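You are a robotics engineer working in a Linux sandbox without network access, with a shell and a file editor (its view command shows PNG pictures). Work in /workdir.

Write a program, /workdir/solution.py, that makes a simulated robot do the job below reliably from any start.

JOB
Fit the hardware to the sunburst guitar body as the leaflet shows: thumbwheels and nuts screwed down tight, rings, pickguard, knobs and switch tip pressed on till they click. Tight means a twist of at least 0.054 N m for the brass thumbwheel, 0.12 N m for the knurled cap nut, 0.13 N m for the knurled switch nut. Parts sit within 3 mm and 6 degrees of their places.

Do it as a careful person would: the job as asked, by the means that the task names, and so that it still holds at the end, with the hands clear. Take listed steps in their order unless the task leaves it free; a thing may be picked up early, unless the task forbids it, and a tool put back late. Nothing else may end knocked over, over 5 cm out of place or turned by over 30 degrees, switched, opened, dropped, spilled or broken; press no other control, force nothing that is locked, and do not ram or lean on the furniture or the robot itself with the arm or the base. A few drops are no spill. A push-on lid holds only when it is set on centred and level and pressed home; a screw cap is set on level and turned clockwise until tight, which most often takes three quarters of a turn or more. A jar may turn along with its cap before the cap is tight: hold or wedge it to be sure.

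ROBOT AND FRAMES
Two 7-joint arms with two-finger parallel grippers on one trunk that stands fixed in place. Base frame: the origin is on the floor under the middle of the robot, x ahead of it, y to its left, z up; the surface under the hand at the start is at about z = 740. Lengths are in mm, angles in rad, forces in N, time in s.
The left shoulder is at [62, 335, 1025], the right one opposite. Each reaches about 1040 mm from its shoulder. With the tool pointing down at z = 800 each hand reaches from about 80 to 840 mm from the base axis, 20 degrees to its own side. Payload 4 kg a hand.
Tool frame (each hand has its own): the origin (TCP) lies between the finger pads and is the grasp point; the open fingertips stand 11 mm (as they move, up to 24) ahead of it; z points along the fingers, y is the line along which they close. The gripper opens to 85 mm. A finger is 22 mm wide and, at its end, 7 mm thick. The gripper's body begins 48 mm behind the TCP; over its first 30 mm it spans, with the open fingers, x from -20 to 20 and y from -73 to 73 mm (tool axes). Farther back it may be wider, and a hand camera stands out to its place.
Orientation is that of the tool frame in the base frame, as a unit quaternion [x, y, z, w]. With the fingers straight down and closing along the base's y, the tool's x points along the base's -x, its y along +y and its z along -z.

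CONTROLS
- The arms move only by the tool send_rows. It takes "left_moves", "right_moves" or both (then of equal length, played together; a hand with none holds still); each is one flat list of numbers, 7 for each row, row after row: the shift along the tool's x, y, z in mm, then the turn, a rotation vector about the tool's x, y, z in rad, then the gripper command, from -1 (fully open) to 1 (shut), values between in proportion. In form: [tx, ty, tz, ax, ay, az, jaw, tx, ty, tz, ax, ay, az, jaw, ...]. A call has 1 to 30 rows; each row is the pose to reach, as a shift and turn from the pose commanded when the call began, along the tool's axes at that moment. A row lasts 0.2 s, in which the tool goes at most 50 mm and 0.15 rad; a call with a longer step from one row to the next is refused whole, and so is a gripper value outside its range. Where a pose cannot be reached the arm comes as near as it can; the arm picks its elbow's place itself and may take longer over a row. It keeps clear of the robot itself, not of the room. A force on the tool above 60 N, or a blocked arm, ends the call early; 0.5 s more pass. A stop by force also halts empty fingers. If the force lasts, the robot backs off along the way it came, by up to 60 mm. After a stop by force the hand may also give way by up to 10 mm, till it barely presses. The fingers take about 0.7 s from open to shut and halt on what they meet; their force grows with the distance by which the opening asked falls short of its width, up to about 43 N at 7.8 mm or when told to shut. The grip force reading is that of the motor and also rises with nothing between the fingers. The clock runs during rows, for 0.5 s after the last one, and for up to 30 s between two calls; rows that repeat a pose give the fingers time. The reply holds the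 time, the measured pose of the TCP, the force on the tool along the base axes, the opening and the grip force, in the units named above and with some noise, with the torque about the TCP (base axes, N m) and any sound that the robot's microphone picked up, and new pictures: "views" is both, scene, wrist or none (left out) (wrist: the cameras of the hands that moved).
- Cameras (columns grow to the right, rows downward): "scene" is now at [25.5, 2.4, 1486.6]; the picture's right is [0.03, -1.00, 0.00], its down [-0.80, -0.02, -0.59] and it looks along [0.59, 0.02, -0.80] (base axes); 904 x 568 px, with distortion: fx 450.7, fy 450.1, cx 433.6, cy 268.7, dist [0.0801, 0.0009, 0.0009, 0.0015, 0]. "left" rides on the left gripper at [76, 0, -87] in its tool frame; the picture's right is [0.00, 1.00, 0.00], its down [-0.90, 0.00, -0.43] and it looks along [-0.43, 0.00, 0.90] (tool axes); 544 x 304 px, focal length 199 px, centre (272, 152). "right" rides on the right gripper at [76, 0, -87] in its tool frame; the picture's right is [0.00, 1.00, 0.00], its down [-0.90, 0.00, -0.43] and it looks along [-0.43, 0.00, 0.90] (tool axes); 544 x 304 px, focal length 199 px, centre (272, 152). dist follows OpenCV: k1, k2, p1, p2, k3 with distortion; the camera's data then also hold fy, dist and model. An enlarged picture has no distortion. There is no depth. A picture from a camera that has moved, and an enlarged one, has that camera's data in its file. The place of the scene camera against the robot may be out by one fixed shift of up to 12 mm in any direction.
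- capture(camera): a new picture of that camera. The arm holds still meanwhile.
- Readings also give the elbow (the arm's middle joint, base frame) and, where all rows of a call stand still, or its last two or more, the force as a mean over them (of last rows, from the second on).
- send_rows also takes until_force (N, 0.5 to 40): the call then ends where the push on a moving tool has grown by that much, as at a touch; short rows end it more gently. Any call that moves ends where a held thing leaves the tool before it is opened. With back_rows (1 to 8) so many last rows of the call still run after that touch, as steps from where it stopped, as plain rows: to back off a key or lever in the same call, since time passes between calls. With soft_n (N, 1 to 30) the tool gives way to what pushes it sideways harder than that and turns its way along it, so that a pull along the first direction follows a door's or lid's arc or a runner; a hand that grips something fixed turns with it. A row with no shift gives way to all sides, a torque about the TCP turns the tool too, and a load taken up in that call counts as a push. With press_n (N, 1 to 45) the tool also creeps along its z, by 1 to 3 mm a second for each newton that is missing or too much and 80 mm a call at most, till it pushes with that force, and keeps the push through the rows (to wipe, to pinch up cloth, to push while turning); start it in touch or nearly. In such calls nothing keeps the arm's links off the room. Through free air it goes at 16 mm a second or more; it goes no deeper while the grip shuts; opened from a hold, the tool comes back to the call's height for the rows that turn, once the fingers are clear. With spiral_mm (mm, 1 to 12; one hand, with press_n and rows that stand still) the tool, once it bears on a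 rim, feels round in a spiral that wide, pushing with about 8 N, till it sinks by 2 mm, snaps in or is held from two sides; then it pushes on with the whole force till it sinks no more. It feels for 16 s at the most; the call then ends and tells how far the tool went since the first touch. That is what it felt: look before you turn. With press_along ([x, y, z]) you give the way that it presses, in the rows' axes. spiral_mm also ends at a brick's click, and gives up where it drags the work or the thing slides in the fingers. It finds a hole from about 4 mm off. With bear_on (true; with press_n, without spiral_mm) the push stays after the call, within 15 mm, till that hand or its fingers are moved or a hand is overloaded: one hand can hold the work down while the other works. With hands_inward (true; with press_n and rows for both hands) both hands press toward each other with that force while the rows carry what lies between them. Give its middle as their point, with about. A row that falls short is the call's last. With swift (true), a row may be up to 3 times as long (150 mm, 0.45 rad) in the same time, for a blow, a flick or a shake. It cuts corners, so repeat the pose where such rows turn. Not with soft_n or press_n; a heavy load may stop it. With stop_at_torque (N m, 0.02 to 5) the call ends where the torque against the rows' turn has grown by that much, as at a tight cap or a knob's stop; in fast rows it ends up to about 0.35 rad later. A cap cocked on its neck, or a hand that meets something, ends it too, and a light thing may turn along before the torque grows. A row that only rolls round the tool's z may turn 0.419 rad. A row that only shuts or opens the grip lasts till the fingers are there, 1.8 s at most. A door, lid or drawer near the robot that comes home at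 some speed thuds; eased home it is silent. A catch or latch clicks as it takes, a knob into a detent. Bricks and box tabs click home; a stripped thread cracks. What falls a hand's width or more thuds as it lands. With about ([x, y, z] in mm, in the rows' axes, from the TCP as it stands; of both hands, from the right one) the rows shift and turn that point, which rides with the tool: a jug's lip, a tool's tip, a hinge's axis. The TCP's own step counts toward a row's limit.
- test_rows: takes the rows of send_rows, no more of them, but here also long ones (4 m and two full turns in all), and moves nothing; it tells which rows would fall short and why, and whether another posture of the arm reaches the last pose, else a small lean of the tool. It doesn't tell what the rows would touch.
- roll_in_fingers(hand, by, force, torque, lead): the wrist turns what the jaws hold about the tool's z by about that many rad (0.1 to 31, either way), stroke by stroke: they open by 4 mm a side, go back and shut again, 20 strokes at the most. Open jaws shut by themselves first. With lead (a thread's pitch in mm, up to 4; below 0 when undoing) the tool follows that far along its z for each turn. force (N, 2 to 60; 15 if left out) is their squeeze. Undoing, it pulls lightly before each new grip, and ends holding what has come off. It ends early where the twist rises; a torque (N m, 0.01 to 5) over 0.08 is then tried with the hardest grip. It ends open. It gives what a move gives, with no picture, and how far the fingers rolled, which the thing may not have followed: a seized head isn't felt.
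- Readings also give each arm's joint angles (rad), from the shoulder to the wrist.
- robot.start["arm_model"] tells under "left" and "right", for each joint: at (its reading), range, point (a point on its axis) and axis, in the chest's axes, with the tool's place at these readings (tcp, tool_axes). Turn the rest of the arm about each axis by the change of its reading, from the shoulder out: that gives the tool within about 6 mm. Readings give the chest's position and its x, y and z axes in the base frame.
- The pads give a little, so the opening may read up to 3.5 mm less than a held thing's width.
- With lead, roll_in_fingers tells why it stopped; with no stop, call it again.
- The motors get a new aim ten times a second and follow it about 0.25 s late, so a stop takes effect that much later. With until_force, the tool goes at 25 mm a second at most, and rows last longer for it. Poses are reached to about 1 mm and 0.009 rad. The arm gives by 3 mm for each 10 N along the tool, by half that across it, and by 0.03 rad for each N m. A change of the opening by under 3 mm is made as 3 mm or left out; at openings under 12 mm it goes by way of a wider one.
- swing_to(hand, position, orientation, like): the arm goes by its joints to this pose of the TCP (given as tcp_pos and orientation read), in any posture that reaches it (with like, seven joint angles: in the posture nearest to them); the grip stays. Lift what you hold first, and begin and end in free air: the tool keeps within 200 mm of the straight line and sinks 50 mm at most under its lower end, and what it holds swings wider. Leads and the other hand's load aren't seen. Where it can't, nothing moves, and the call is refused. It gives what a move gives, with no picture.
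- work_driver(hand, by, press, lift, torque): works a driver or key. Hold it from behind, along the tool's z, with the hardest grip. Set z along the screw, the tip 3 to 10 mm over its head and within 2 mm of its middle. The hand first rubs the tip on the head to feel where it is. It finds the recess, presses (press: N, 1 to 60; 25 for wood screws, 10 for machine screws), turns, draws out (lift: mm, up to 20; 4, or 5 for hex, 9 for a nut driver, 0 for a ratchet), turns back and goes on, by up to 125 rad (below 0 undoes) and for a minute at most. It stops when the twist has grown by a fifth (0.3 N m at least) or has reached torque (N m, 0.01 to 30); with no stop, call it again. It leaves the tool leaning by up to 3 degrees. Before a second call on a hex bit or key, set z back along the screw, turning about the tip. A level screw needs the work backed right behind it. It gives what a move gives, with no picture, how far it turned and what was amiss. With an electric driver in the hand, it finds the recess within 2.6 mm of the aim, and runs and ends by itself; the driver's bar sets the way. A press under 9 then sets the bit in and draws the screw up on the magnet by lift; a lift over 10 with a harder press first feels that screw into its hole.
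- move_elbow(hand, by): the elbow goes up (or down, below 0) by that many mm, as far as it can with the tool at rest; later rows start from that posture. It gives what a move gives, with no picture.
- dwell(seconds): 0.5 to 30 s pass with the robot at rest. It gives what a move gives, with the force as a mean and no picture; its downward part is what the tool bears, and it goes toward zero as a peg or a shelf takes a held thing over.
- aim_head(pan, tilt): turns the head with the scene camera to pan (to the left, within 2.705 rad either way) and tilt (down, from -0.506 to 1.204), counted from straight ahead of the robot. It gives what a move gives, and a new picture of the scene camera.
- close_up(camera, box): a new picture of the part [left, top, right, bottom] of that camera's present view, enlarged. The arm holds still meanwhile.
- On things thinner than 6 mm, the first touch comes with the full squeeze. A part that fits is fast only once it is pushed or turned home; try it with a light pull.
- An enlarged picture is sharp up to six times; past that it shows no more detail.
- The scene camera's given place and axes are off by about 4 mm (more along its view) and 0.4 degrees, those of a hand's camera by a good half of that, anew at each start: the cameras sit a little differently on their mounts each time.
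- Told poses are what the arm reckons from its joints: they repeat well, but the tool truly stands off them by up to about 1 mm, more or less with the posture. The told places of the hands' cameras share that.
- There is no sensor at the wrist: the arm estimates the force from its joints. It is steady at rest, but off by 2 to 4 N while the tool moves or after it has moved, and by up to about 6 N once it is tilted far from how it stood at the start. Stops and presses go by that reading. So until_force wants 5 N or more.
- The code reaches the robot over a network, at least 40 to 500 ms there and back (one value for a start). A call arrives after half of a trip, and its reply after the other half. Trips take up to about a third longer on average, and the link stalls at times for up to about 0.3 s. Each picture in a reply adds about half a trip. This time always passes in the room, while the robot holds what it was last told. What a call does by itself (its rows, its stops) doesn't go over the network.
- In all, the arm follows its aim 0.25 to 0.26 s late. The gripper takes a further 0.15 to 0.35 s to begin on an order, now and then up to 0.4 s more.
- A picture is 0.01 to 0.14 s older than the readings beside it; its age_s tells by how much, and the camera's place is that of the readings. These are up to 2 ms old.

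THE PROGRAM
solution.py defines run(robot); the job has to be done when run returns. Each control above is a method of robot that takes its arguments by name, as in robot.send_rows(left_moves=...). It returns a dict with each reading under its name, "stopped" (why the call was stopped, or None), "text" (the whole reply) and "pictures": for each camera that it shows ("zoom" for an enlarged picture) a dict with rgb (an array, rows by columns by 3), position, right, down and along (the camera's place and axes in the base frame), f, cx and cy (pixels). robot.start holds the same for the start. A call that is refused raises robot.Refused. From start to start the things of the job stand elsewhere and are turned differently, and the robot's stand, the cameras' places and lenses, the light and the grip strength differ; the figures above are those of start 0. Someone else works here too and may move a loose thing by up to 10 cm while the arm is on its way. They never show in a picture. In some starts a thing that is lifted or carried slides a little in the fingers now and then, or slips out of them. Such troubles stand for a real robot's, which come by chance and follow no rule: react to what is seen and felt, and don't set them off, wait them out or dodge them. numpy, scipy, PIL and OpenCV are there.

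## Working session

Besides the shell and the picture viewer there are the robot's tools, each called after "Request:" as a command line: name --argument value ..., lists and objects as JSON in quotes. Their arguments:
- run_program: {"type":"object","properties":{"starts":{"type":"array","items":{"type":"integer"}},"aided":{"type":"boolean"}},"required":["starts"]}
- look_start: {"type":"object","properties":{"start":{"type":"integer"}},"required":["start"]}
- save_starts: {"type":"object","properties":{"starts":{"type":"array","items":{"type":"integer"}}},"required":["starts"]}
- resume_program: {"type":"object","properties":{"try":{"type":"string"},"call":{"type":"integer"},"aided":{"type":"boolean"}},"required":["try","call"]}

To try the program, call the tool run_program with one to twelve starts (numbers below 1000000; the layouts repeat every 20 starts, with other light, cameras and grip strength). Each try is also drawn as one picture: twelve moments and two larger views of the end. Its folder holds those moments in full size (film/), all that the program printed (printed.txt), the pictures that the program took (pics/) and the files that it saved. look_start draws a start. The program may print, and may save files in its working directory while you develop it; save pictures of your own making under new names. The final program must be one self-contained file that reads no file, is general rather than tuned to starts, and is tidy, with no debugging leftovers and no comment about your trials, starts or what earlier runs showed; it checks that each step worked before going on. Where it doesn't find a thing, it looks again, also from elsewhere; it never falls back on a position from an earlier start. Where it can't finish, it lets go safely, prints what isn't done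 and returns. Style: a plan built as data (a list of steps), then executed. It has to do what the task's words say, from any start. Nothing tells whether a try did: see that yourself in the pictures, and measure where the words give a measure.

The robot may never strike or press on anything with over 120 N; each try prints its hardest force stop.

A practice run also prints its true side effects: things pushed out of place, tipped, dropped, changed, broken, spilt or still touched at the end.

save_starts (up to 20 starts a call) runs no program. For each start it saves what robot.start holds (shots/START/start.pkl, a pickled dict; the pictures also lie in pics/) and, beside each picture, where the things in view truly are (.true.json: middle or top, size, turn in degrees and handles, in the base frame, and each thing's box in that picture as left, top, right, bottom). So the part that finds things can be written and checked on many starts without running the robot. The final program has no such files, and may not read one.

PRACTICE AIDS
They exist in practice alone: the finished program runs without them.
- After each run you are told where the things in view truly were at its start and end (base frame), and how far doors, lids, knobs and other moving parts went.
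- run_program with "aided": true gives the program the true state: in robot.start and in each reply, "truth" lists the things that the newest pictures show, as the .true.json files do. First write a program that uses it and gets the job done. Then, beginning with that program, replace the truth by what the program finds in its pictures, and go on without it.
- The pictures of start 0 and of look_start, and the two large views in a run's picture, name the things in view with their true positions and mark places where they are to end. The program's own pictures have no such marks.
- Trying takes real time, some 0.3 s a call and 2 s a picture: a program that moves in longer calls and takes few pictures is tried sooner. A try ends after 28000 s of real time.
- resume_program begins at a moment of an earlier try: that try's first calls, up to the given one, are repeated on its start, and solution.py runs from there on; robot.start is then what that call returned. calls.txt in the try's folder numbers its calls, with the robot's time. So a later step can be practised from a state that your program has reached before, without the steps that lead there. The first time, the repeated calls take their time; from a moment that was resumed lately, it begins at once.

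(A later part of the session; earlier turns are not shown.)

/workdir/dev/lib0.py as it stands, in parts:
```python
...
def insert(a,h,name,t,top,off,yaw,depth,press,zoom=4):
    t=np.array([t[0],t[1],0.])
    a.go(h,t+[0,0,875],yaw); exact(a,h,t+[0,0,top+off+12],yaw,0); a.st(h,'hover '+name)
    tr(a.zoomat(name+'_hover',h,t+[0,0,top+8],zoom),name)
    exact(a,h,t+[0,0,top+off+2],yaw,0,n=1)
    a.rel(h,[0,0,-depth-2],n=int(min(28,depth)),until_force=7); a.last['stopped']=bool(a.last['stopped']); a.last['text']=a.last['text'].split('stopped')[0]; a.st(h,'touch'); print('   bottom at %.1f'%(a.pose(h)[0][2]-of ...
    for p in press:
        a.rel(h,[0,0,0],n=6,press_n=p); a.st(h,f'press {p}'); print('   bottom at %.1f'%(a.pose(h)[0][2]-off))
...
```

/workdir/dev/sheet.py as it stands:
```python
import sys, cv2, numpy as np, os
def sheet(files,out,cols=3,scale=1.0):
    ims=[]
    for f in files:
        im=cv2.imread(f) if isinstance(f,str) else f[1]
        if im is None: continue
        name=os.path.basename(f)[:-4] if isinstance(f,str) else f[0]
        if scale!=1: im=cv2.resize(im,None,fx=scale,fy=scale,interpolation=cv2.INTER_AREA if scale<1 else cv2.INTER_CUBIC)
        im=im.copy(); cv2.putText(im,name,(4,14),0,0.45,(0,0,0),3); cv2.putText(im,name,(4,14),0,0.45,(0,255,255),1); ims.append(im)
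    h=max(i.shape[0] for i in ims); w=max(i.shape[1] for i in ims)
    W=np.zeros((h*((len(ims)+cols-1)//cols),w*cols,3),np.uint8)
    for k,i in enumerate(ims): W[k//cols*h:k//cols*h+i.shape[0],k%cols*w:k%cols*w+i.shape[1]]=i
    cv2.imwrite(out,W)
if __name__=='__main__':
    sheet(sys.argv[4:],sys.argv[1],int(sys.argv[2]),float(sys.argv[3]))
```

View /tmp/s.png

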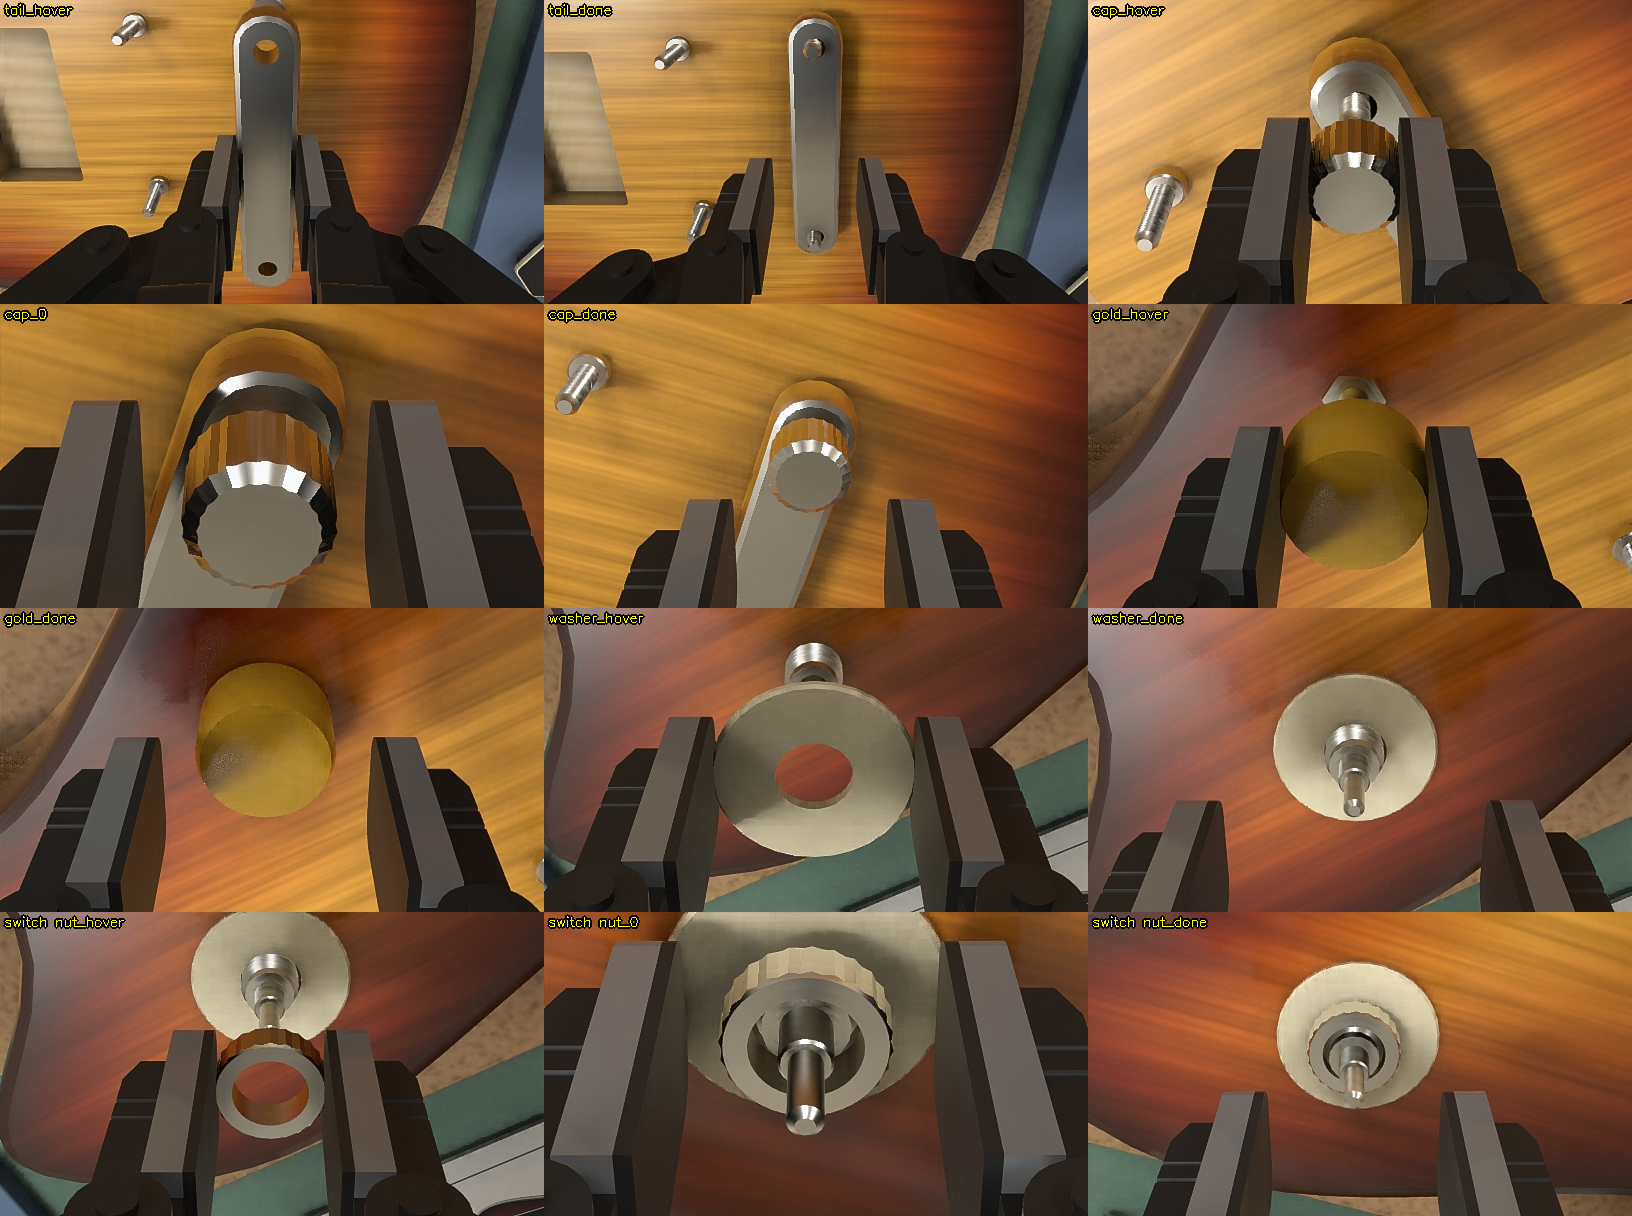

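```bash
cd /workdir; python3 -c "
import json
t=json.load(open('shots/0/pics/000_scene.true.json'))
for x in (t if isinstance(t,list) else t.get('things',t)): print(x)
"; ls runs/004_start0 | head -100; cat runs/011_start0/calls.txt | head -50
```

```text
{'name': 'chrome pickup', 'centre': [799.0, 328.0, 752.0], 'size': [38.0, 70.0, 24.0], 'yaw': 19.0, 'tilt': 0, 'foot_top_z': [740.0, 764.0], 'box': [289, 180, 323, 203]}
{'name': 'chrome pickup', 'centre': [433.0, 298.0, 760.0], 'size': [38.0, 70.0, 24.0], 'yaw': -8.0, 'tilt': 0, 'foot_top_z': [748.0, 772.0], 'box': [259, 312, 305, 340]}
{'name': 'saddle bridge', 'centre': [666.0, -414.0, 754.0], 'size': [13.0, 89.0, 14.0], 'yaw': 66.0, 'tilt': 22, 'foot_top_z': [739.0, 769.0], 'box': [633, 226, 645, 255]}
{'name': 'tailpiece bar', 'centre': [645.0, -316.0, 754.0], 'size': [19.0, 103.0, 12.0], 'yaw': 47.0, 'tilt': 0, 'foot_top_z': [748.0, 760.0], 'box': [578, 231, 610, 263]}
{'name': 'switch washer', 'centre': [555.0, -276.0, 756.0], 'size': [34.0, 34.0, 2.0], 'yaw': -90.0, 'tilt': 0, 'foot_top_z': [755.0, 757.0], 'box': [573, 274, 591, 288]}
{'name': 'pickup ring', 'centre': [497.0, 506.0, 748.0], 'size': [47.0, 89.0, 8.0], 'yaw': -125.0, 'tilt': 6, 'foot_top_z': [740.0, 757.0], 'box': [155, 277, 210, 322]}
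{'name': 'pickup ring', 'centre': [416.0, 410.0, 752.0], 'size': [47.0, 89.0, 8.0], 'yaw': 101.0, 'tilt': 0, 'foot_top_z': [748.0, 756.0], 'box': [202, 312, 236, 360]}
{'name': 'black pickguard', 'centre': [676.0, 372.0, 757.0], 'size': [140.0, 48.0, 3.0], 'yaw': -90.0, 'tilt': 0, 'foot_top_z': [756.0, 759.0], 'box': [244, 219, 307, 237]}
{'name': 'brass thumbwheel', 'centre': [495.0, -321.0, 757.0], 'size': [19.0, 19.0, 4.0], 'yaw': -90.0, 'tilt': 0, 'foot_top_z': [755.0, 759.0], 'box': [606, 302, 617, 311]}
{'name': 'knurled cap nut', 'centre': [614.0, -249.0, 754.0], 'size': [16.0, 16.0, 12.0], 'yaw': -97.0, 'tilt': 0, 'foot_top_z': [748.0, 760.0], 'box': [560, 253, 569, 262]}
{'name': 'brass thumbwheel', 'centre': [495.0, -266.0, 757.0], 'size': [19.0, 19.0, 4.0], 'yaw': -90.0, 'tilt': 0, 'foot_top_z': [755.0, 759.0], 'box': [577, 301, 588, 310]}
{'name': 'knurled cap nut', 'centre': [525.0, -489.0, 746.0], 'size': [16.0, 16.0, 12.0], 'yaw': -45.0, 'tilt': 0, 'foot_top_z': [740.0, 752.0], 'box': [691, 294, 704, 304]}
{'name': 'gold volume knob', 'centre': [409.0, -470.0, 748.0], 'size': [25.0, 25.0, 15.0], 'yaw': 134.0, 'tilt': 0, 'foot_top_z': [740.0, 755.0], 'box': [698, 345, 718, 362]}
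{'name': 'gold volume knob', 'centre': [388.0, -313.0, 753.0], 'size': [25.0, 25.0, 15.0], 'yaw': -102.0, 'tilt': 32, 'foot_top_z': [738.0, 767.0], 'box': [611, 352, 628, 367]}
{'name': 'black tone knob', 'centre': [659.0, -470.0, 748.0], 'size': [25.0, 25.0, 15.0], 'yaw': -1.0, 'tilt': 0, 'foot_top_z': [740.0, 755.0], 'box': [659, 239, 675, 251]}
{'name': 'knurled switch nut', 'centre': [555.0, -331.0, 758.0], 'size': [19.0, 19.0, 6.0], 'yaw': -90.0, 'tilt': 0, 'foot_top_z': [755.0, 761.0], 'box': [605, 276, 616, 285]}
L_guard_0.png
L_guard_1.png
L_guard_2.png
L_pickup_0.png
L_pickup_1.png
L_pickup_2.png
L_ring_0.png
L_ring_1.png
L_ring_2.png
R_body_0.png
R_body_1.png
R_body_2.png
R_bridge_0.png
R_bridge_1.png
R_cap2_0.png
R_cap2_1.png
R_cap2_2.png
R_cap_0.png
R_cap_1.png
R_cap_2.png
R_cav0_0.png
R_cav0_1.png
R_cav0_2.png
R_cav1_0.png
R_cav1_1.png
R_cav1_2.png
R_gold_0.png
R_gold_1.png
R_gold_2.png
R_goldt_0.png
R_goldt_1.png
R_goldt_2.png
R_pg0_0.png
R_pg0_1.png
R_pg0_2.png
R_pg1_0.png
R_pg1_1.png
R_pg1_2.png
R_post0_0.png
R_post0_1.png
R_post0_2.png
R_post1_0.png
R_post1_1.png
R_post1_2.png
R_pot0_0.png
R_pot0_1.png
R_pot0_2.png
R_pot1_0.png
R_pot1_1.png
R_pot1_2.png
R_pot2_0.png
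R_pot2_1.png
R_pot2_2.png
R_stud0_0.png
R_stud0_1.png
R_stud0_2.png
R_stud1_0.png
R_stud1_1.png
R_stud1_2.png
R_sw_0.png
R_sw_1.png
R_sw_2.png
R_swnut_0.png
R_swnut_1.png
R_swnut_2.png
R_tail_0.png
R_tail_1.png
R_tail_2.png
R_tip_0.png
R_tip_1.png
R_washer_0.png
R_washer_1.png
R_washer_2.png
R_wheel_0.png
R_wheel_1.png
R_wheel_2.png
calls.txt
film
film.png
mypics.pkl
pics
printed.txt
solution.py
1 2.8 s send_rows
2 4.8 s send_rows
3 6.1 s send_rows
4 7.3 s send_rows
5 8.5 s send_rows
6 9.7 s send_rows
7 10.9 s send_rows
8 12.1 s send_rows
9 13.2 s send_rows
10 14.6 s send_rows
11 16.0 s send_rows
12 19.2 s send_rows
13 20.3 s send_rows
14 21.5 s send_rows
15 22.7 s send_rows
16 22.8 s close_up
17 24.1 s send_rows
18 25.2 s send_rows
19 30.4 s send_rows
20 32.4 s send_rows
21 34.0 s send_rows
22 35.4 s send_rows
23 35.4 s close_up
24 38.3 s send_rows
25 39.7 s send_rows
26 40.9 s send_rows
27 42.0 s send_rows
28 43.2 s send_rows
29 44.4 s send_rows
30 45.6 s send_rows
31 46.8 s send_rows
32 48.3 s send_rows
33 49.7 s send_rows
34 52.6 s send_rows
35 53.8 s send_rows
36 55.0 s send_rows
37 56.2 s send_rows
38 56.3 s close_up
39 57.5 s send_rows
40 58.7 s send_rows
41 60.8 s send_rows
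42 62.7 s send_rows
43 64.3 s send_rows
44 65.6 s send_rows
45 66.9 s send_rows
46 68.8 s send_rows
47 70.0 s send_rows
48 71.6 s send_rows
49 71.7 s close_up
50 72.5 s send_rows
```

```bash
cd /workdir/runs/004_start0; python3 ../../dev/sheet.py /tmp/s.png 3 1 L_guard_*.png L_ring*.png L_pick*.png 2>&1; ls L_*
```

```text
L_guard_0.png
L_guard_1.png
L_guard_2.png
L_pickup_0.png
L_pickup_1.png
L_pickup_2.png
L_ring_0.png
L_ring_1.png
L_ring_2.png
```

View /tmp/s.png

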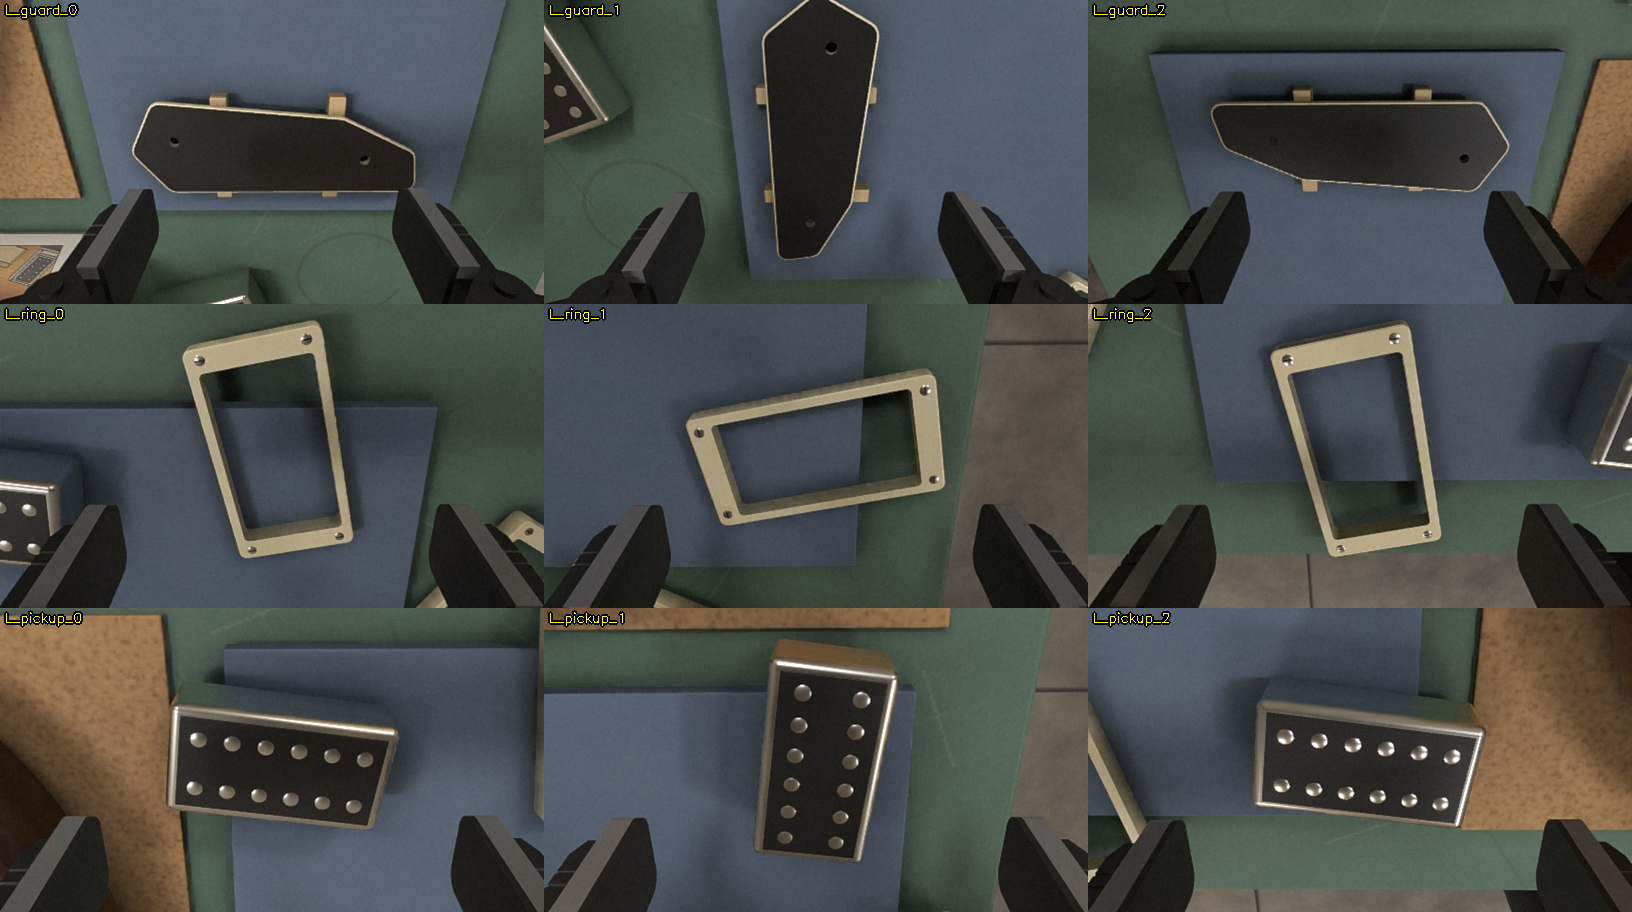

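```bash
cd /workdir/runs/004_start0; python3 ../../dev/sheet.py /tmp/s2.png 3 1 R_bridge_*.png R_tip_*.png R_goldt_*.png R_cav0_0.png R_cav1_1.png R_body_0.png R_pg0_0.png R_sw_0.png; ls ../002_start0
```

```text
body.png
calls.txt
film
film.png
leaf_00.png
leaf_01.png
leaf_10.png
leaf_11.png
leaf_20.png
leaf_21.png
leaf_all.png
mypics.pkl
partsL.png
partsR.png
pics
printed.txt
s_full.png
solution.py
```

View /tmp/s2.png

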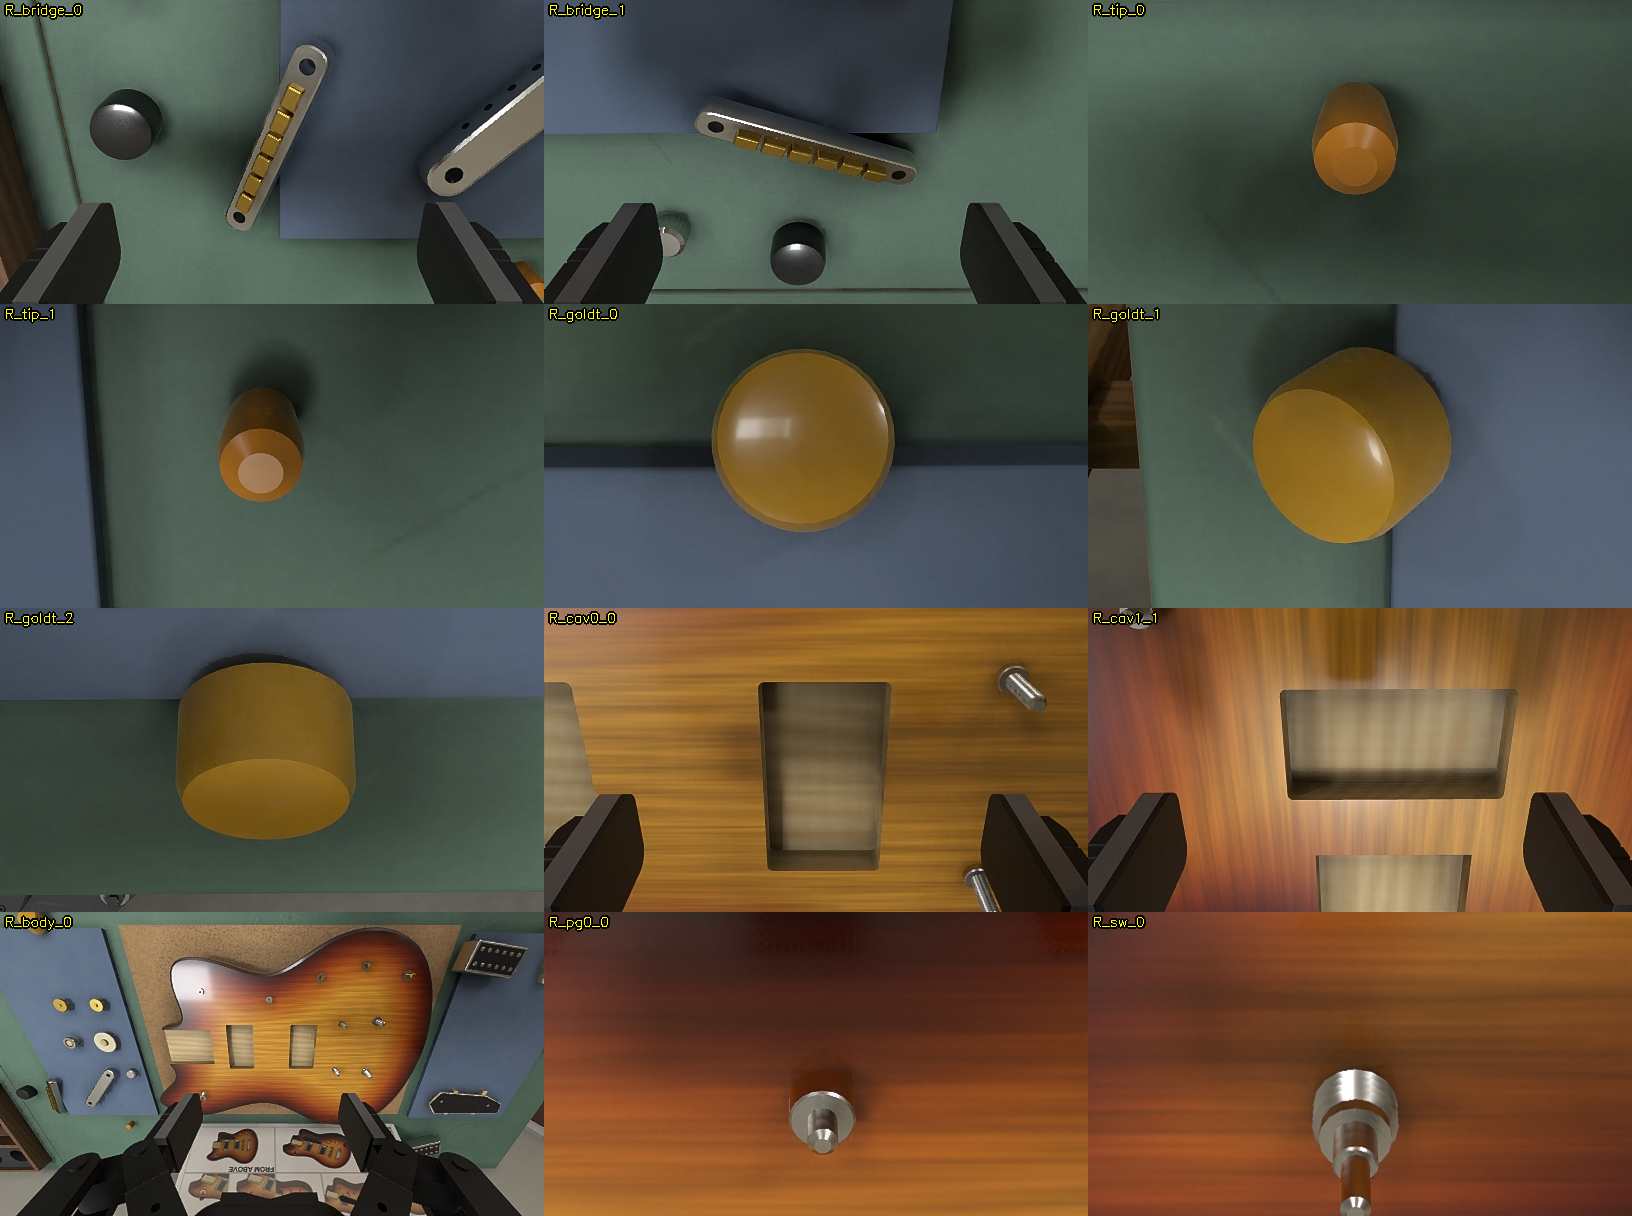

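```bash
cd /workdir/runs/002_start0; python3 ../../dev/sheet.py /tmp/s.png 2 0.9 leaf_00.png leaf_01.png leaf_10.png leaf_11.png leaf_20.png leaf_21.png
```

```text
(no output)
```

View /tmp/s.png

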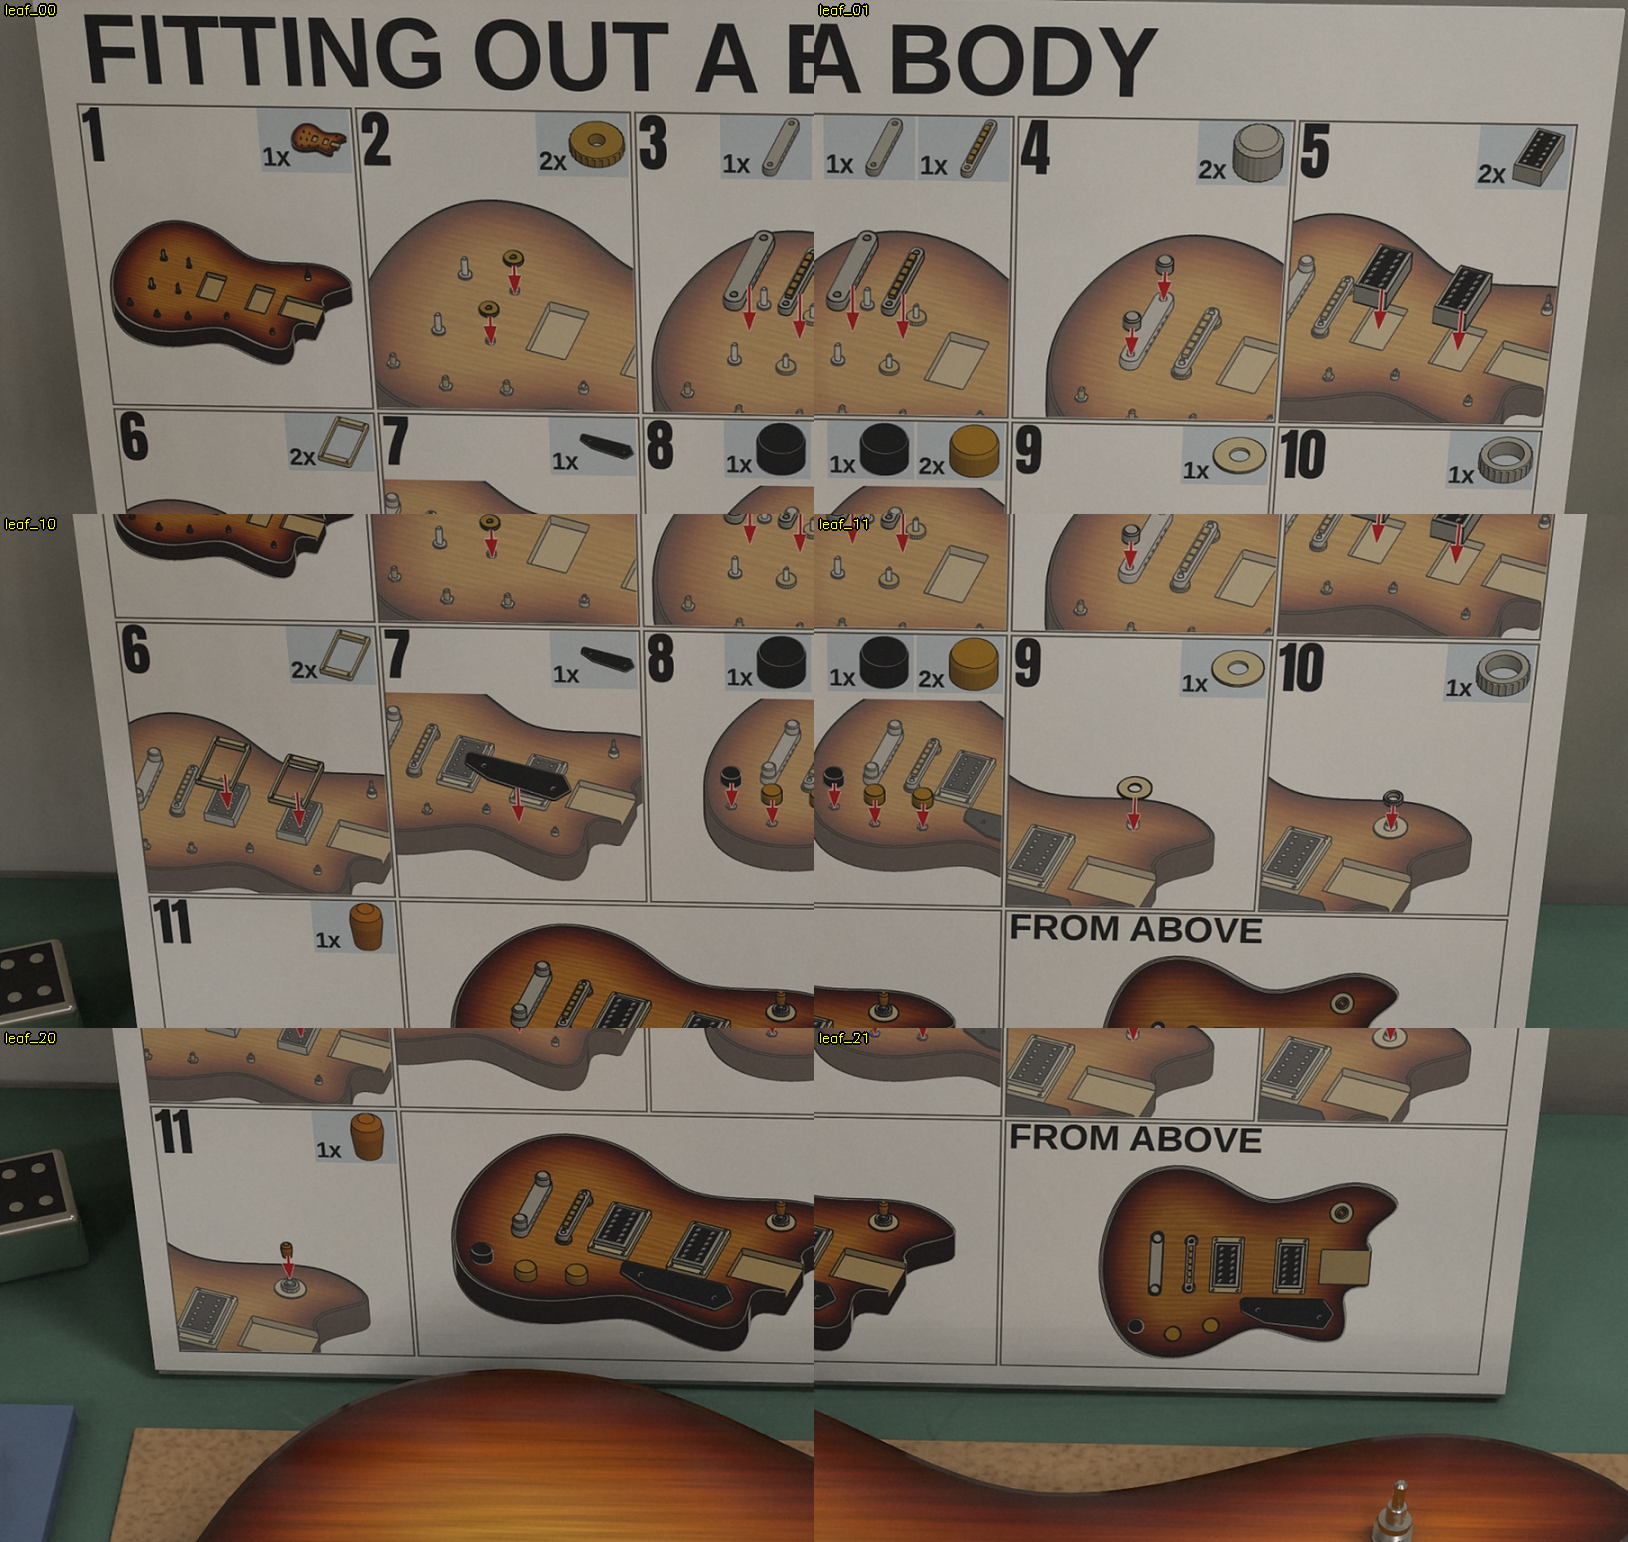

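```bash
cd /workdir; python3 - <<'E'
import json,glob,numpy as np
np.set_printoptions(precision=0,suppress=True,linewidth=200)
names=set()
for s in range(20):
    T={}
    for f in glob.glob(f'shots/{s}/pics/*.true.json'):
        for x in json.load(open(f)):
            T[(x['name'],tuple(x.get('centre',x.get('top',[0]))))]=x; names.add(x['name'])
    T=list(T.values())
    w=[np.array(x['centre']) for x in T if x['name']=='switch washer']
    o=w[0]-[555,-276,756] if w else None
    print(s,o,[(x['name'][:10],(np.array(x['centre'])-o).astype(int).tolist(),x['tilt']) for x in T if not any(k in x['name'] for k in('thumb','washer','switch nut'))] if w else '')
print(names)
E
python3 - <<'E'
import pickle
s=pickle.load(open('/workdir/shots/0/start.pkl','rb'))
print(s.keys()); print(s['arm_model']['right'])
E
```

```text
dict_keys(['stopped', 'text', 't', 'left_tcp_pos', 'left_orientation', 'left_ft_force', 'left_ft_torque', 'left_gripper_width', 'left_finger_force', 'left_joint angles', 'left_elbow', 'right_tcp_pos', 'right_orientation', 'right_ft_force', 'right_ft_torque', 'right_gripper_width', 'right_finger_force', 'right_joint angles', 'right_elbow', 'chest position', 'chest axes', 'head pan, tilt', 'pictures', 'arm_model'])
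{'at': [-0.57491, 0.56217, -1.00164, 1.53449, 0.48328, 1.31284, 2.6611], 'range': [[-3.05433, 3.05433], [-2.19911, 2.19911], [-3.05433, 3.05433], [0.03491, 2.53073], [-3.05433, 3.05433], [-2.04204, 2.04204], [-3.05433, 3.05433]], 'point': [[60.0, -330.0, -128.4], [57.1, -334.5, 0.0], [147.7, -400.8, 178.0], [239.9, -456.4, 358.9], [416.4, -357.7, 308.3], [507.1, -310.0, 281.2], [506.8, -310.0, 113.7]], 'axis': [[0.0, 0.0, 1.0], [0.5437, 0.8393, 0.0], [-0.4473, 0.2898, -0.8461], [-0.3052, 0.8398, 0.449], [-0.8564, -0.4482, 0.2563], [-0.4638, 0.886, -0.0003], [0.001, 0.0008, 1.0]], 'slides': [False, False, False, False, False, False, False], 'tcp': [506.7, -310.1, -28.3], 'tool_axes': [[-1.0, -0.0017, 0.001], [-0.0017, 1.0, -0.0008], [-0.001, -0.0008, -1.0]]}Traceback (most recent call last):
  File "<stdin>", line 8, in <module>
TypeError: string indices must be integers, not 'str'
```

```bash
cd /workdir; ls shots/0/pics; head -c 600 shots/0/pics/000_left.true.json; cat > dev/truth.py <<'E'
import json,glob,numpy as np
def load(f):
    t=json.load(open(f))
    if isinstance(t,dict): t=[v for v in t.values() if isinstance(v,list) and v and isinstance(v[0],dict)]; t=t[0] if t else []
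    return t
def things(s):
    T={}
    for f in glob.glob(f'/workdir/shots/{s}/pics/*.true.json'):
        for x in load(f): T[(x['name'],tuple(x.get('centre',x.get('top',[0]))))]=x
    return list(T.values())
E
python3 - <<'E'
import sys; sys.path.insert(0,'/workdir/dev')
from truth import *
names=set()
for s in range(20):
    T=things(s); names|={x['name'] for x in T}
    w=[np.array(x['centre']) for x in T if x['name']=='switch washer']
    o=w[0]-[555,-276,756] if w else None
    print(s,o,' '.join('%s(%d,%d)%s'%(x['name'].split()[-1][:4],*(np.array(x['centre'])-o)[:2],'/%d'%x['tilt'] if x['tilt']>2 else '') for x in T if not any(k in x['name'] for k in('thumb','washer','switch nut'))) if w else '')
print(names)
E
```

```text
000_left.json
000_left.png
000_left.true.json
000_right.json
000_right.png
000_right.true.json
000_scene.json
000_scene.png
000_scene.true.json
{"time_s": 0.0, "things": [{"name": "chrome pickup", "centre": [799.0, 328.0, 752.0], "size": [38.0, 70.0, 24.0], "yaw": 19.0, "tilt": 0, "foot_top_z": [740.0, 764.0], "box": [347, 225, 358, 242]}, {"name": "chrome pickup", "centre": [433.0, 298.0, 760.0], "size": [38.0, 70.0, 24.0], "yaw": -8.0, "tilt": 0, "foot_top_z": [748.0, 772.0], "box": [363, 77, 411, 104]}, {"name": "saddle bridge", "centre": [666.0, -414.0, 754.0], "size": [13.0, 89.0, 14.0], "yaw": 66.0, "tilt": 22, "foot_top_z": [739.0, 769.0], "box": [56, 177, 71, 205]}, {"name": "tailpiece bar", "centre": [645.0, -316.0, 754.0], "0 [0. 0. 0.] pick(799,328) pick(433,298) brid(666,-414)/22 bar(645,-316) ring(497,506)/6 ring(416,410) pick(676,372) nut(614,-249) nut(525,-489) knob(409,-470) knob(388,-313)/32 knob(659,-470)
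1 [  55. -149.    0.] pick(431,418) pick(433,300) brid(596,-351) bar(757,-287)/5 ring(569,426) ring(548,331) pick(658,376) nut(401,-271) nut(521,-487) knob(444,-362) knob(658,-250) knob(637,-433)
2 [  5. -49.   0.] pick(403,395) pick(539,505)/7 brid(777,-318) bar(670,-460) ring(553,377) ring(417,497)/6 pick(648,385) nut(694,-220) nut(362,-185) knob(676,-264) knob(409,-303) knob(450,-479)
3 [-95.   1.   0.] pick(494,411) pick(639,499) brid(432,-497) bar(655,-433)/7 ring(806,322) ring(772,449) pick(671,371) nut(551,-459) nut(392,-441) knob(406,-395) knob(491,-375) knob(748,-280)
4 [  5. -99.   0.] pick(780,322) pick(540,509) brid(664,-270) bar(796,-275) ring(576,409) ring(452,448) pick(671,371) nut(421,-466) nut(475,-218)/90 knob(510,-467) knob(679,-385) knob(395,-420)/24
5 [   5. -149.    0.] pick(540,404) pick(542,495)/8 brid(648,-478) bar(719,-247)/10 ring(813,327) ring(432,320) pick(671,371) nut(531,-487) nut(766,-444) knob(823,-323) knob(382,-357)/20 knob(821,-226)
6 [  5. -99.   0.] pick(405,407) pick(491,266)/9 brid(402,-266) bar(825,-267) ring(434,512) ring(555,375) pick(671,371) nut(490,-491) nut(657,-323) knob(543,-488) knob(386,-343)/26 knob(647,-477)
7 [105.   1.   0.] pick(386,477) pick(438,301) brid(592,-385) bar(778,-219) ring(558,460) ring(542,336) pick(654,374) nut(381,-386) nut(813,-298) knob(365,-334) knob(527,-434) knob(398,-483)
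8 [  5. -99.   0.] pick(454,460) pick(432,290) brid(459,-476) bar(607,-291) ring(546,332) ring(610,503) pick(671,371) nut(834,-289) nut(666,-387) knob(736,-463) knob(435,-367) knob(532,-431)
9 [-45. -49.   0.] pick(407,470) pick(583,431) brid(679,-316) bar(802,-322) ring(760,300) ring(511,405) pick(652,388) nut(386,-324)/35 nut(501,-454) knob(414,-469) knob(558,-385) knob(551,-440)
10 [-95.   1.   0.] pick(413,467) pick(485,312) brid(625,-450)/6 bar(717,-362)/18 ring(767,302) ring(563,422) pick(661,386) nut(531,-223) nut(657,-288) knob(454,-364) knob(405,-444) knob(372,-316)
11 [-95.   1.   0.] pick(394,486)/10 pick(465,372) brid(561,-449) bar(682,-363) ring(555,502)/6 ring(554,303) pick(671,371) nut(441,-483) nut(779,-330) knob(396,-275) knob(361,-98) knob(483,-466)
12 [-45. -99.   0.] pick(417,414) pick(495,515) brid(756,-379) bar(683,-361) ring(403,299) ring(540,300) pick(671,371) nut(417,-222) nut(698,-297) knob(574,-465) knob(355,-97) knob(474,-456)
13 [-95. -99.   0.] pick(397,358) pick(577,507) brid(373,-234) bar(680,-301) ring(560,419) ring(457,509) pick(671,371) nut(746,-261) nut(362,-309) knob(386,-410)/25 knob(800,-344) knob(440,-438)
14 [-95.   1.   0.] pick(417,417) pick(461,319)/12 brid(684,-299) bar(792,-320) ring(637,488)/16 ring(613,324) pick(744,386) nut(717,-221) nut(649,-388) knob(631,-443) knob(565,-457) knob(354,-226)
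15 [ 105. -149.    0.] pick(526,362) pick(496,501)/7 brid(727,-254) bar(550,-456) ring(589,514) ring(756,315)/5 pick(671,371) nut(653,-382) nut(387,-494) knob(459,-461) knob(445,-417)/31 knob(375,-258)
16 [  5. -99.   0.] pick(395,501) pick(417,381) brid(741,-321)/7 bar(489,-482) ring(571,503) ring(793,345) pick(671,371) nut(736,-234) nut(652,-379) knob(406,-218)/75 knob(363,-371) knob(601,-344)
17 [ 114. -153.    0.] pick(488,453) pick(399,427) brid(575,-219) bar(633,-407) ring(589,494)/7 ring(544,278)/9 pick(666,377) nut(712,-298) nut(620,-268) knob(456,-383) knob(550,-475) knob(371,-268)
18 [5. 1. 0.] pick(465,505) pick(486,300) brid(480,-477) bar(730,-391)/7 ring(779,318) ring(583,347) pick(671,371) nut(600,-369) nut(813,-242) knob(595,-452) knob(364,-334) knob(420,-453)
19 [5. 1. 0.] pick(457,506) pick(466,347) brid(458,-220) bar(687,-332) ring(581,398) ring(570,301) pick(671,371) nut(453,-479) nut(601,-393) knob(382,-336) knob(677,-451) knob(370,-233)
{'knurled cap nut', 'gold volume knob', 'tailpiece bar', 'black tone knob', 'pickup ring', 'brass thumbwheel', 'switch washer', 'black pickguard', 'chrome pickup', 'knurled switch nut', 'saddle bridge'}
```

```bash
cd /workdir; cat > /tmp/t.py <<'E'
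import pickle,numpy as np
np.set_printoptions(precision=2,suppress=True,linewidth=200)
P=pickle.load(open('runs/004_start0/mypics.pkl','rb')); P.update(pickle.load(open('runs/011_start0/mypics.pkl','rb')))
unit=lambda v:v/np.linalg.norm(v)
def post(p,R,side,sw):
    S=np.array([60,335*side,1025.]); W=p-310*R[:,2]; d=np.linalg.norm(W-S); u=(W-S)/d
    al=(421**2-314**2+d*d)/(2*d); up=unit(np.array([0,0,1.])-u[2]*u); o=np.cross(up,u)*side
    E=S+al*u+np.sqrt(max(421**2-al*al,0))*(up*np.cos(sw)+o*np.sin(sw))
    f=unit(W-E); fl=R.T@f
    return d,np.arccos(fl[2]),np.arctan2(fl[1],fl[0])
seen=set()
for k,p in P.items():
    if 'q' not in p: continue
    key=tuple(np.round(p['tcp'],-1))+(round(p['q'][6],1),)
    if key in seen: continue
    seen.add(key)
    side=1 if k.startswith('L_') else -1
    print(k,p['tcp'],np.array(p['q']),np.array(post(p['tcp'],p['R'],side,0.)),np.array(post(p['tcp'],p['R'],side,0.5))[1:])
E
python3 /tmp/t.py | awk 'NR%2==0'
```

```text
R_stud0_0 [498.3 145.1 840.2] [ 0.56  1.09 -0.73  0.92  0.66  1.32  2.  ] [660.68   1.23   2.32] [1.29 2.06]
R_post0_0 [502.   95.6 840.6] [ 0.44  1.03 -0.77  1.1   0.68  1.25  1.99] [629.33   1.13   2.38] [1.21 2.07]
R_pot0_0 [441.9 169.1 837.4] [ 0.63  1.06 -0.73  1.02  0.66  1.28  1.87] [645.13   1.18   2.22] [1.25 1.94]
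R_pot2_0 [444.7  61.1 837.5] [ 0.39  0.91 -0.78  1.4   0.67  1.1   1.86] [565.61   0.97   2.33] [1.07 1.92]
R_pg1_0 [460.3 -94.7 837.5] [ 0.03  0.78 -0.81  1.72  0.68  0.94  2.02] [482.18   0.79   2.59] [0.92 2.05]
R_cav0_0 [540.4  43.2 832.4] [ 0.33  1.03 -0.77  1.13  0.69  1.22  2.08] [622.58   1.1    2.48] [1.18 2.15]
R_body_1 [519.9   0.2 979.4] [ 0.39  0.72 -0.48  1.1   0.31  1.39  0.75] [628.8    1.37   0.94] [1.44 0.65]
R_stud1_1 [579.1 144.2 840.2] [ 0.66  1.22 -0.41  0.47  0.39  1.49  0.73] [717.45   1.49   0.83] [1.52 0.71]
R_post1_1 [576.5  96.1 840. ] [ 0.56  1.09 -0.41  0.76  0.38  1.34  0.72] [684.95   1.32   0.88] [1.38 0.67]
R_pot1_1 [430.6 115.2 838.4] [ 0.65  0.88 -0.44  1.27  0.38  1.08  0.44] [596.58   1.04   0.69] [1.13 0.33]
R_pg0_1 [469.6  -5.2 838.1] [ 0.4   0.77 -0.46  1.51  0.39  0.96  0.6 ] [541.35   0.92   0.9 ] [1.03 0.45]
R_sw_1 [ 621.9 -115.5  845.1] [ 0.15  0.92 -0.45  1.17  0.39  1.14  0.96] [616.08   1.1    1.2 ] [1.18 0.87]
R_cav1_1 [539.6 -47.6 833.2] [ 0.29  0.84 -0.45  1.38  0.4   1.01  0.75] [571.92   0.97   1.03] [1.08 0.62]
R_stud0_2 [497.6 143.5 839.3] [ 0.79  0.99 -0.08  0.94  0.08  1.22 -0.87] [661.17   1.23  -0.83] [ 1.3  -1.09]
R_post0_2 [502.5  95.7 840.3] [ 0.71  0.91 -0.12  1.11  0.11  1.13 -0.83] [630.5    1.14  -0.77] [ 1.22 -1.08]
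R_pot0_2 [441.8 170.3 838.8] [ 0.87  0.94 -0.1   1.04  0.09  1.16 -0.97] [643.49   1.17  -0.92] [ 1.24 -1.21]
R_pot2_2 [444.7  61.1 837.8] [ 0.73  0.77 -0.11  1.42  0.09  0.96 -0.86] [565.66   0.97  -0.8 ] [ 1.07 -1.21]
R_pg1_2 [460.6 -95.5 837.9] [ 0.45  0.62 -0.12  1.74  0.1   0.79 -0.61] [482.64   0.79  -0.54] [ 0.93 -1.08]
R_cav0_2 [540.3  44.  832. ] [ 0.61  0.91 -0.1   1.15  0.09  1.1  -0.72] [623.29   1.1   -0.67] [ 1.18 -0.99]
R_wheel_2 [ 494.9 -265.5  816.8] [ 0.07  0.61 -0.1   1.84  0.09  0.69 -0.23] [452.03   0.69  -0.16] [ 0.84 -0.77]
R_washer_2 [ 554.4 -275.5  815.9] [ 0.04  0.71 -0.1   1.64  0.09  0.8  -0.18] [507.48   0.79  -0.12] [ 0.93 -0.64]
R_tail_2 [ 644.3 -316.3  814.1] [-0.03  0.87 -0.09  1.28  0.08  0.99 -0.08] [592.31   0.99  -0.03] [ 1.08 -0.41]
R_goldt_2 [ 389.1 -312.5  812.3] [-0.01  0.47 -0.08  2.2   0.09  0.48 -0.14] [345.19   0.48  -0.08] [ 0.69 -0.91]
R_wheel_1 [ 494.8 -265.8  817.1] [-0.18  0.67 -0.48  1.83  0.43  0.75  1.03] [453.64   0.7    1.42] [0.85 0.81]
R_washer_1 [ 555.3 -275.5  815.8] [-0.19  0.77 -0.49  1.63  0.45  0.85  1.09] [508.09   0.79   1.45] [0.93 0.93]
R_tail_1 [ 645.1 -316.7  814.7] [-0.22  0.93 -0.48  1.27  0.45  1.04  1.24] [592.09   0.98   1.53] [1.08 1.15]
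R_goldt_1 [ 387.4 -312.9  813.6] [-0.31  0.51 -0.48  2.2   0.47  0.53  1.04] [342.25   0.47   1.5 ] [0.68 0.66]
R_bridge_1 [ 665.6 -414.1  814.4] [-0.36  0.99 -0.49  1.14  0.45  1.12  1.44] [619.26   1.06   1.7 ] [1.15 1.37]
R_wheel_0 [ 494.8 -265.9  817.6] [-0.4   0.8  -0.87  1.83  0.78  0.89  2.29] [451.55   0.69   2.98] [0.84 2.36]
R_washer_0 [ 555.3 -275.7  816. ] [-0.38  0.9  -0.85  1.62  0.77  1.    2.41] [508.28   0.8    3.03] [0.93 2.51]
R_tail_0 [ 644.8 -316.8  815.1] [-0.36  1.03 -0.83  1.26  0.77  1.17  2.63] [593.64   0.99   3.11] [1.09 2.73]
R_goldt_0 [ 388.5 -313.3  812.5] [-0.58  0.65 -0.88  2.19  0.83  0.69  2.24] [343.94   0.47   3.07] [0.68 2.23]
R_bridge_0 [ 666.  -413.9  815. ] [-0.48  1.09 -0.84  1.13  0.78  1.23  2.83] [618.56   1.06  -3.01] [1.14 2.94]
L_pickup_0 [433.1 297.9 820.1] [-0.2   0.55 -0.39  2.05  0.36  0.61  2.71] [389.45   0.58  -3.04] [ 0.76 -2.31]
L_guard_0 [675.7 371.3 815.8] [-0.33  1.02 -0.6   1.11  0.55  1.16  2.88] [625.02   1.08   3.08] [ 1.16 -2.88]
L_ring_1 [416.2 409.5 811.8] [-0.43  0.53 -0.28  2.1   0.28  0.55  1.51] [375.39   0.52  -1.77] [ 0.72 -0.99]
L_pickup_2 [432.1 298.5 820.6] [ 0.11  0.5   0.03  2.06 -0.02  0.58 -0.07] [389.94   0.58   0.12] [0.77 0.83]
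L_guard_2 [675.7 371.3 816.5] [-0.06  0.94  0.03  1.11 -0.03  1.09  0.09] [626.93   1.09  -0.06] [1.17 0.26]
cap_hover [510.7 151.2 844.4] [ 0.62  1.09 -0.58  0.83  0.52  1.33  1.59] [674.99   1.29   1.83] [1.34 1.6 ]
cap_done [511.1 151.5 863.1] [ 0.52  1.2  -1.09  0.79  0.97  1.52  2.24] [679.41   1.33   2.62] [1.39 2.4 ]
gold_done [454.5  65.1 830.6] [ 0.32  1.02 -0.97  1.36  0.86  1.2   1.26] [573.04   0.97   1.84] [1.07 1.43]
washer_done [ 638.9 -114.8  843.9] [-0.02  1.1  -0.98  1.07  0.86  1.35  1.82] [633.13   1.15   2.28] [1.23 1.98]
switch nut_1 [ 638.1 -114.7  814.9] [-0.07  1.24 -1.22  1.11  1.12  1.42  2.51] [624.74   1.07   3.09] [1.15 2.77]
switch nut_done [ 638.3 -114.6  846.3] [-0.07  1.22 -1.27  1.07  1.12  1.49  2.52] [631.81   1.15   3.09] [1.22 2.78]
tip_done [ 704.3 -233.8  794.4] [ 0.59  1.42  1.58  0.99 -1.44  1.65 -3.03] [654.42   1.13   2.68] [1.2 2.4]
```

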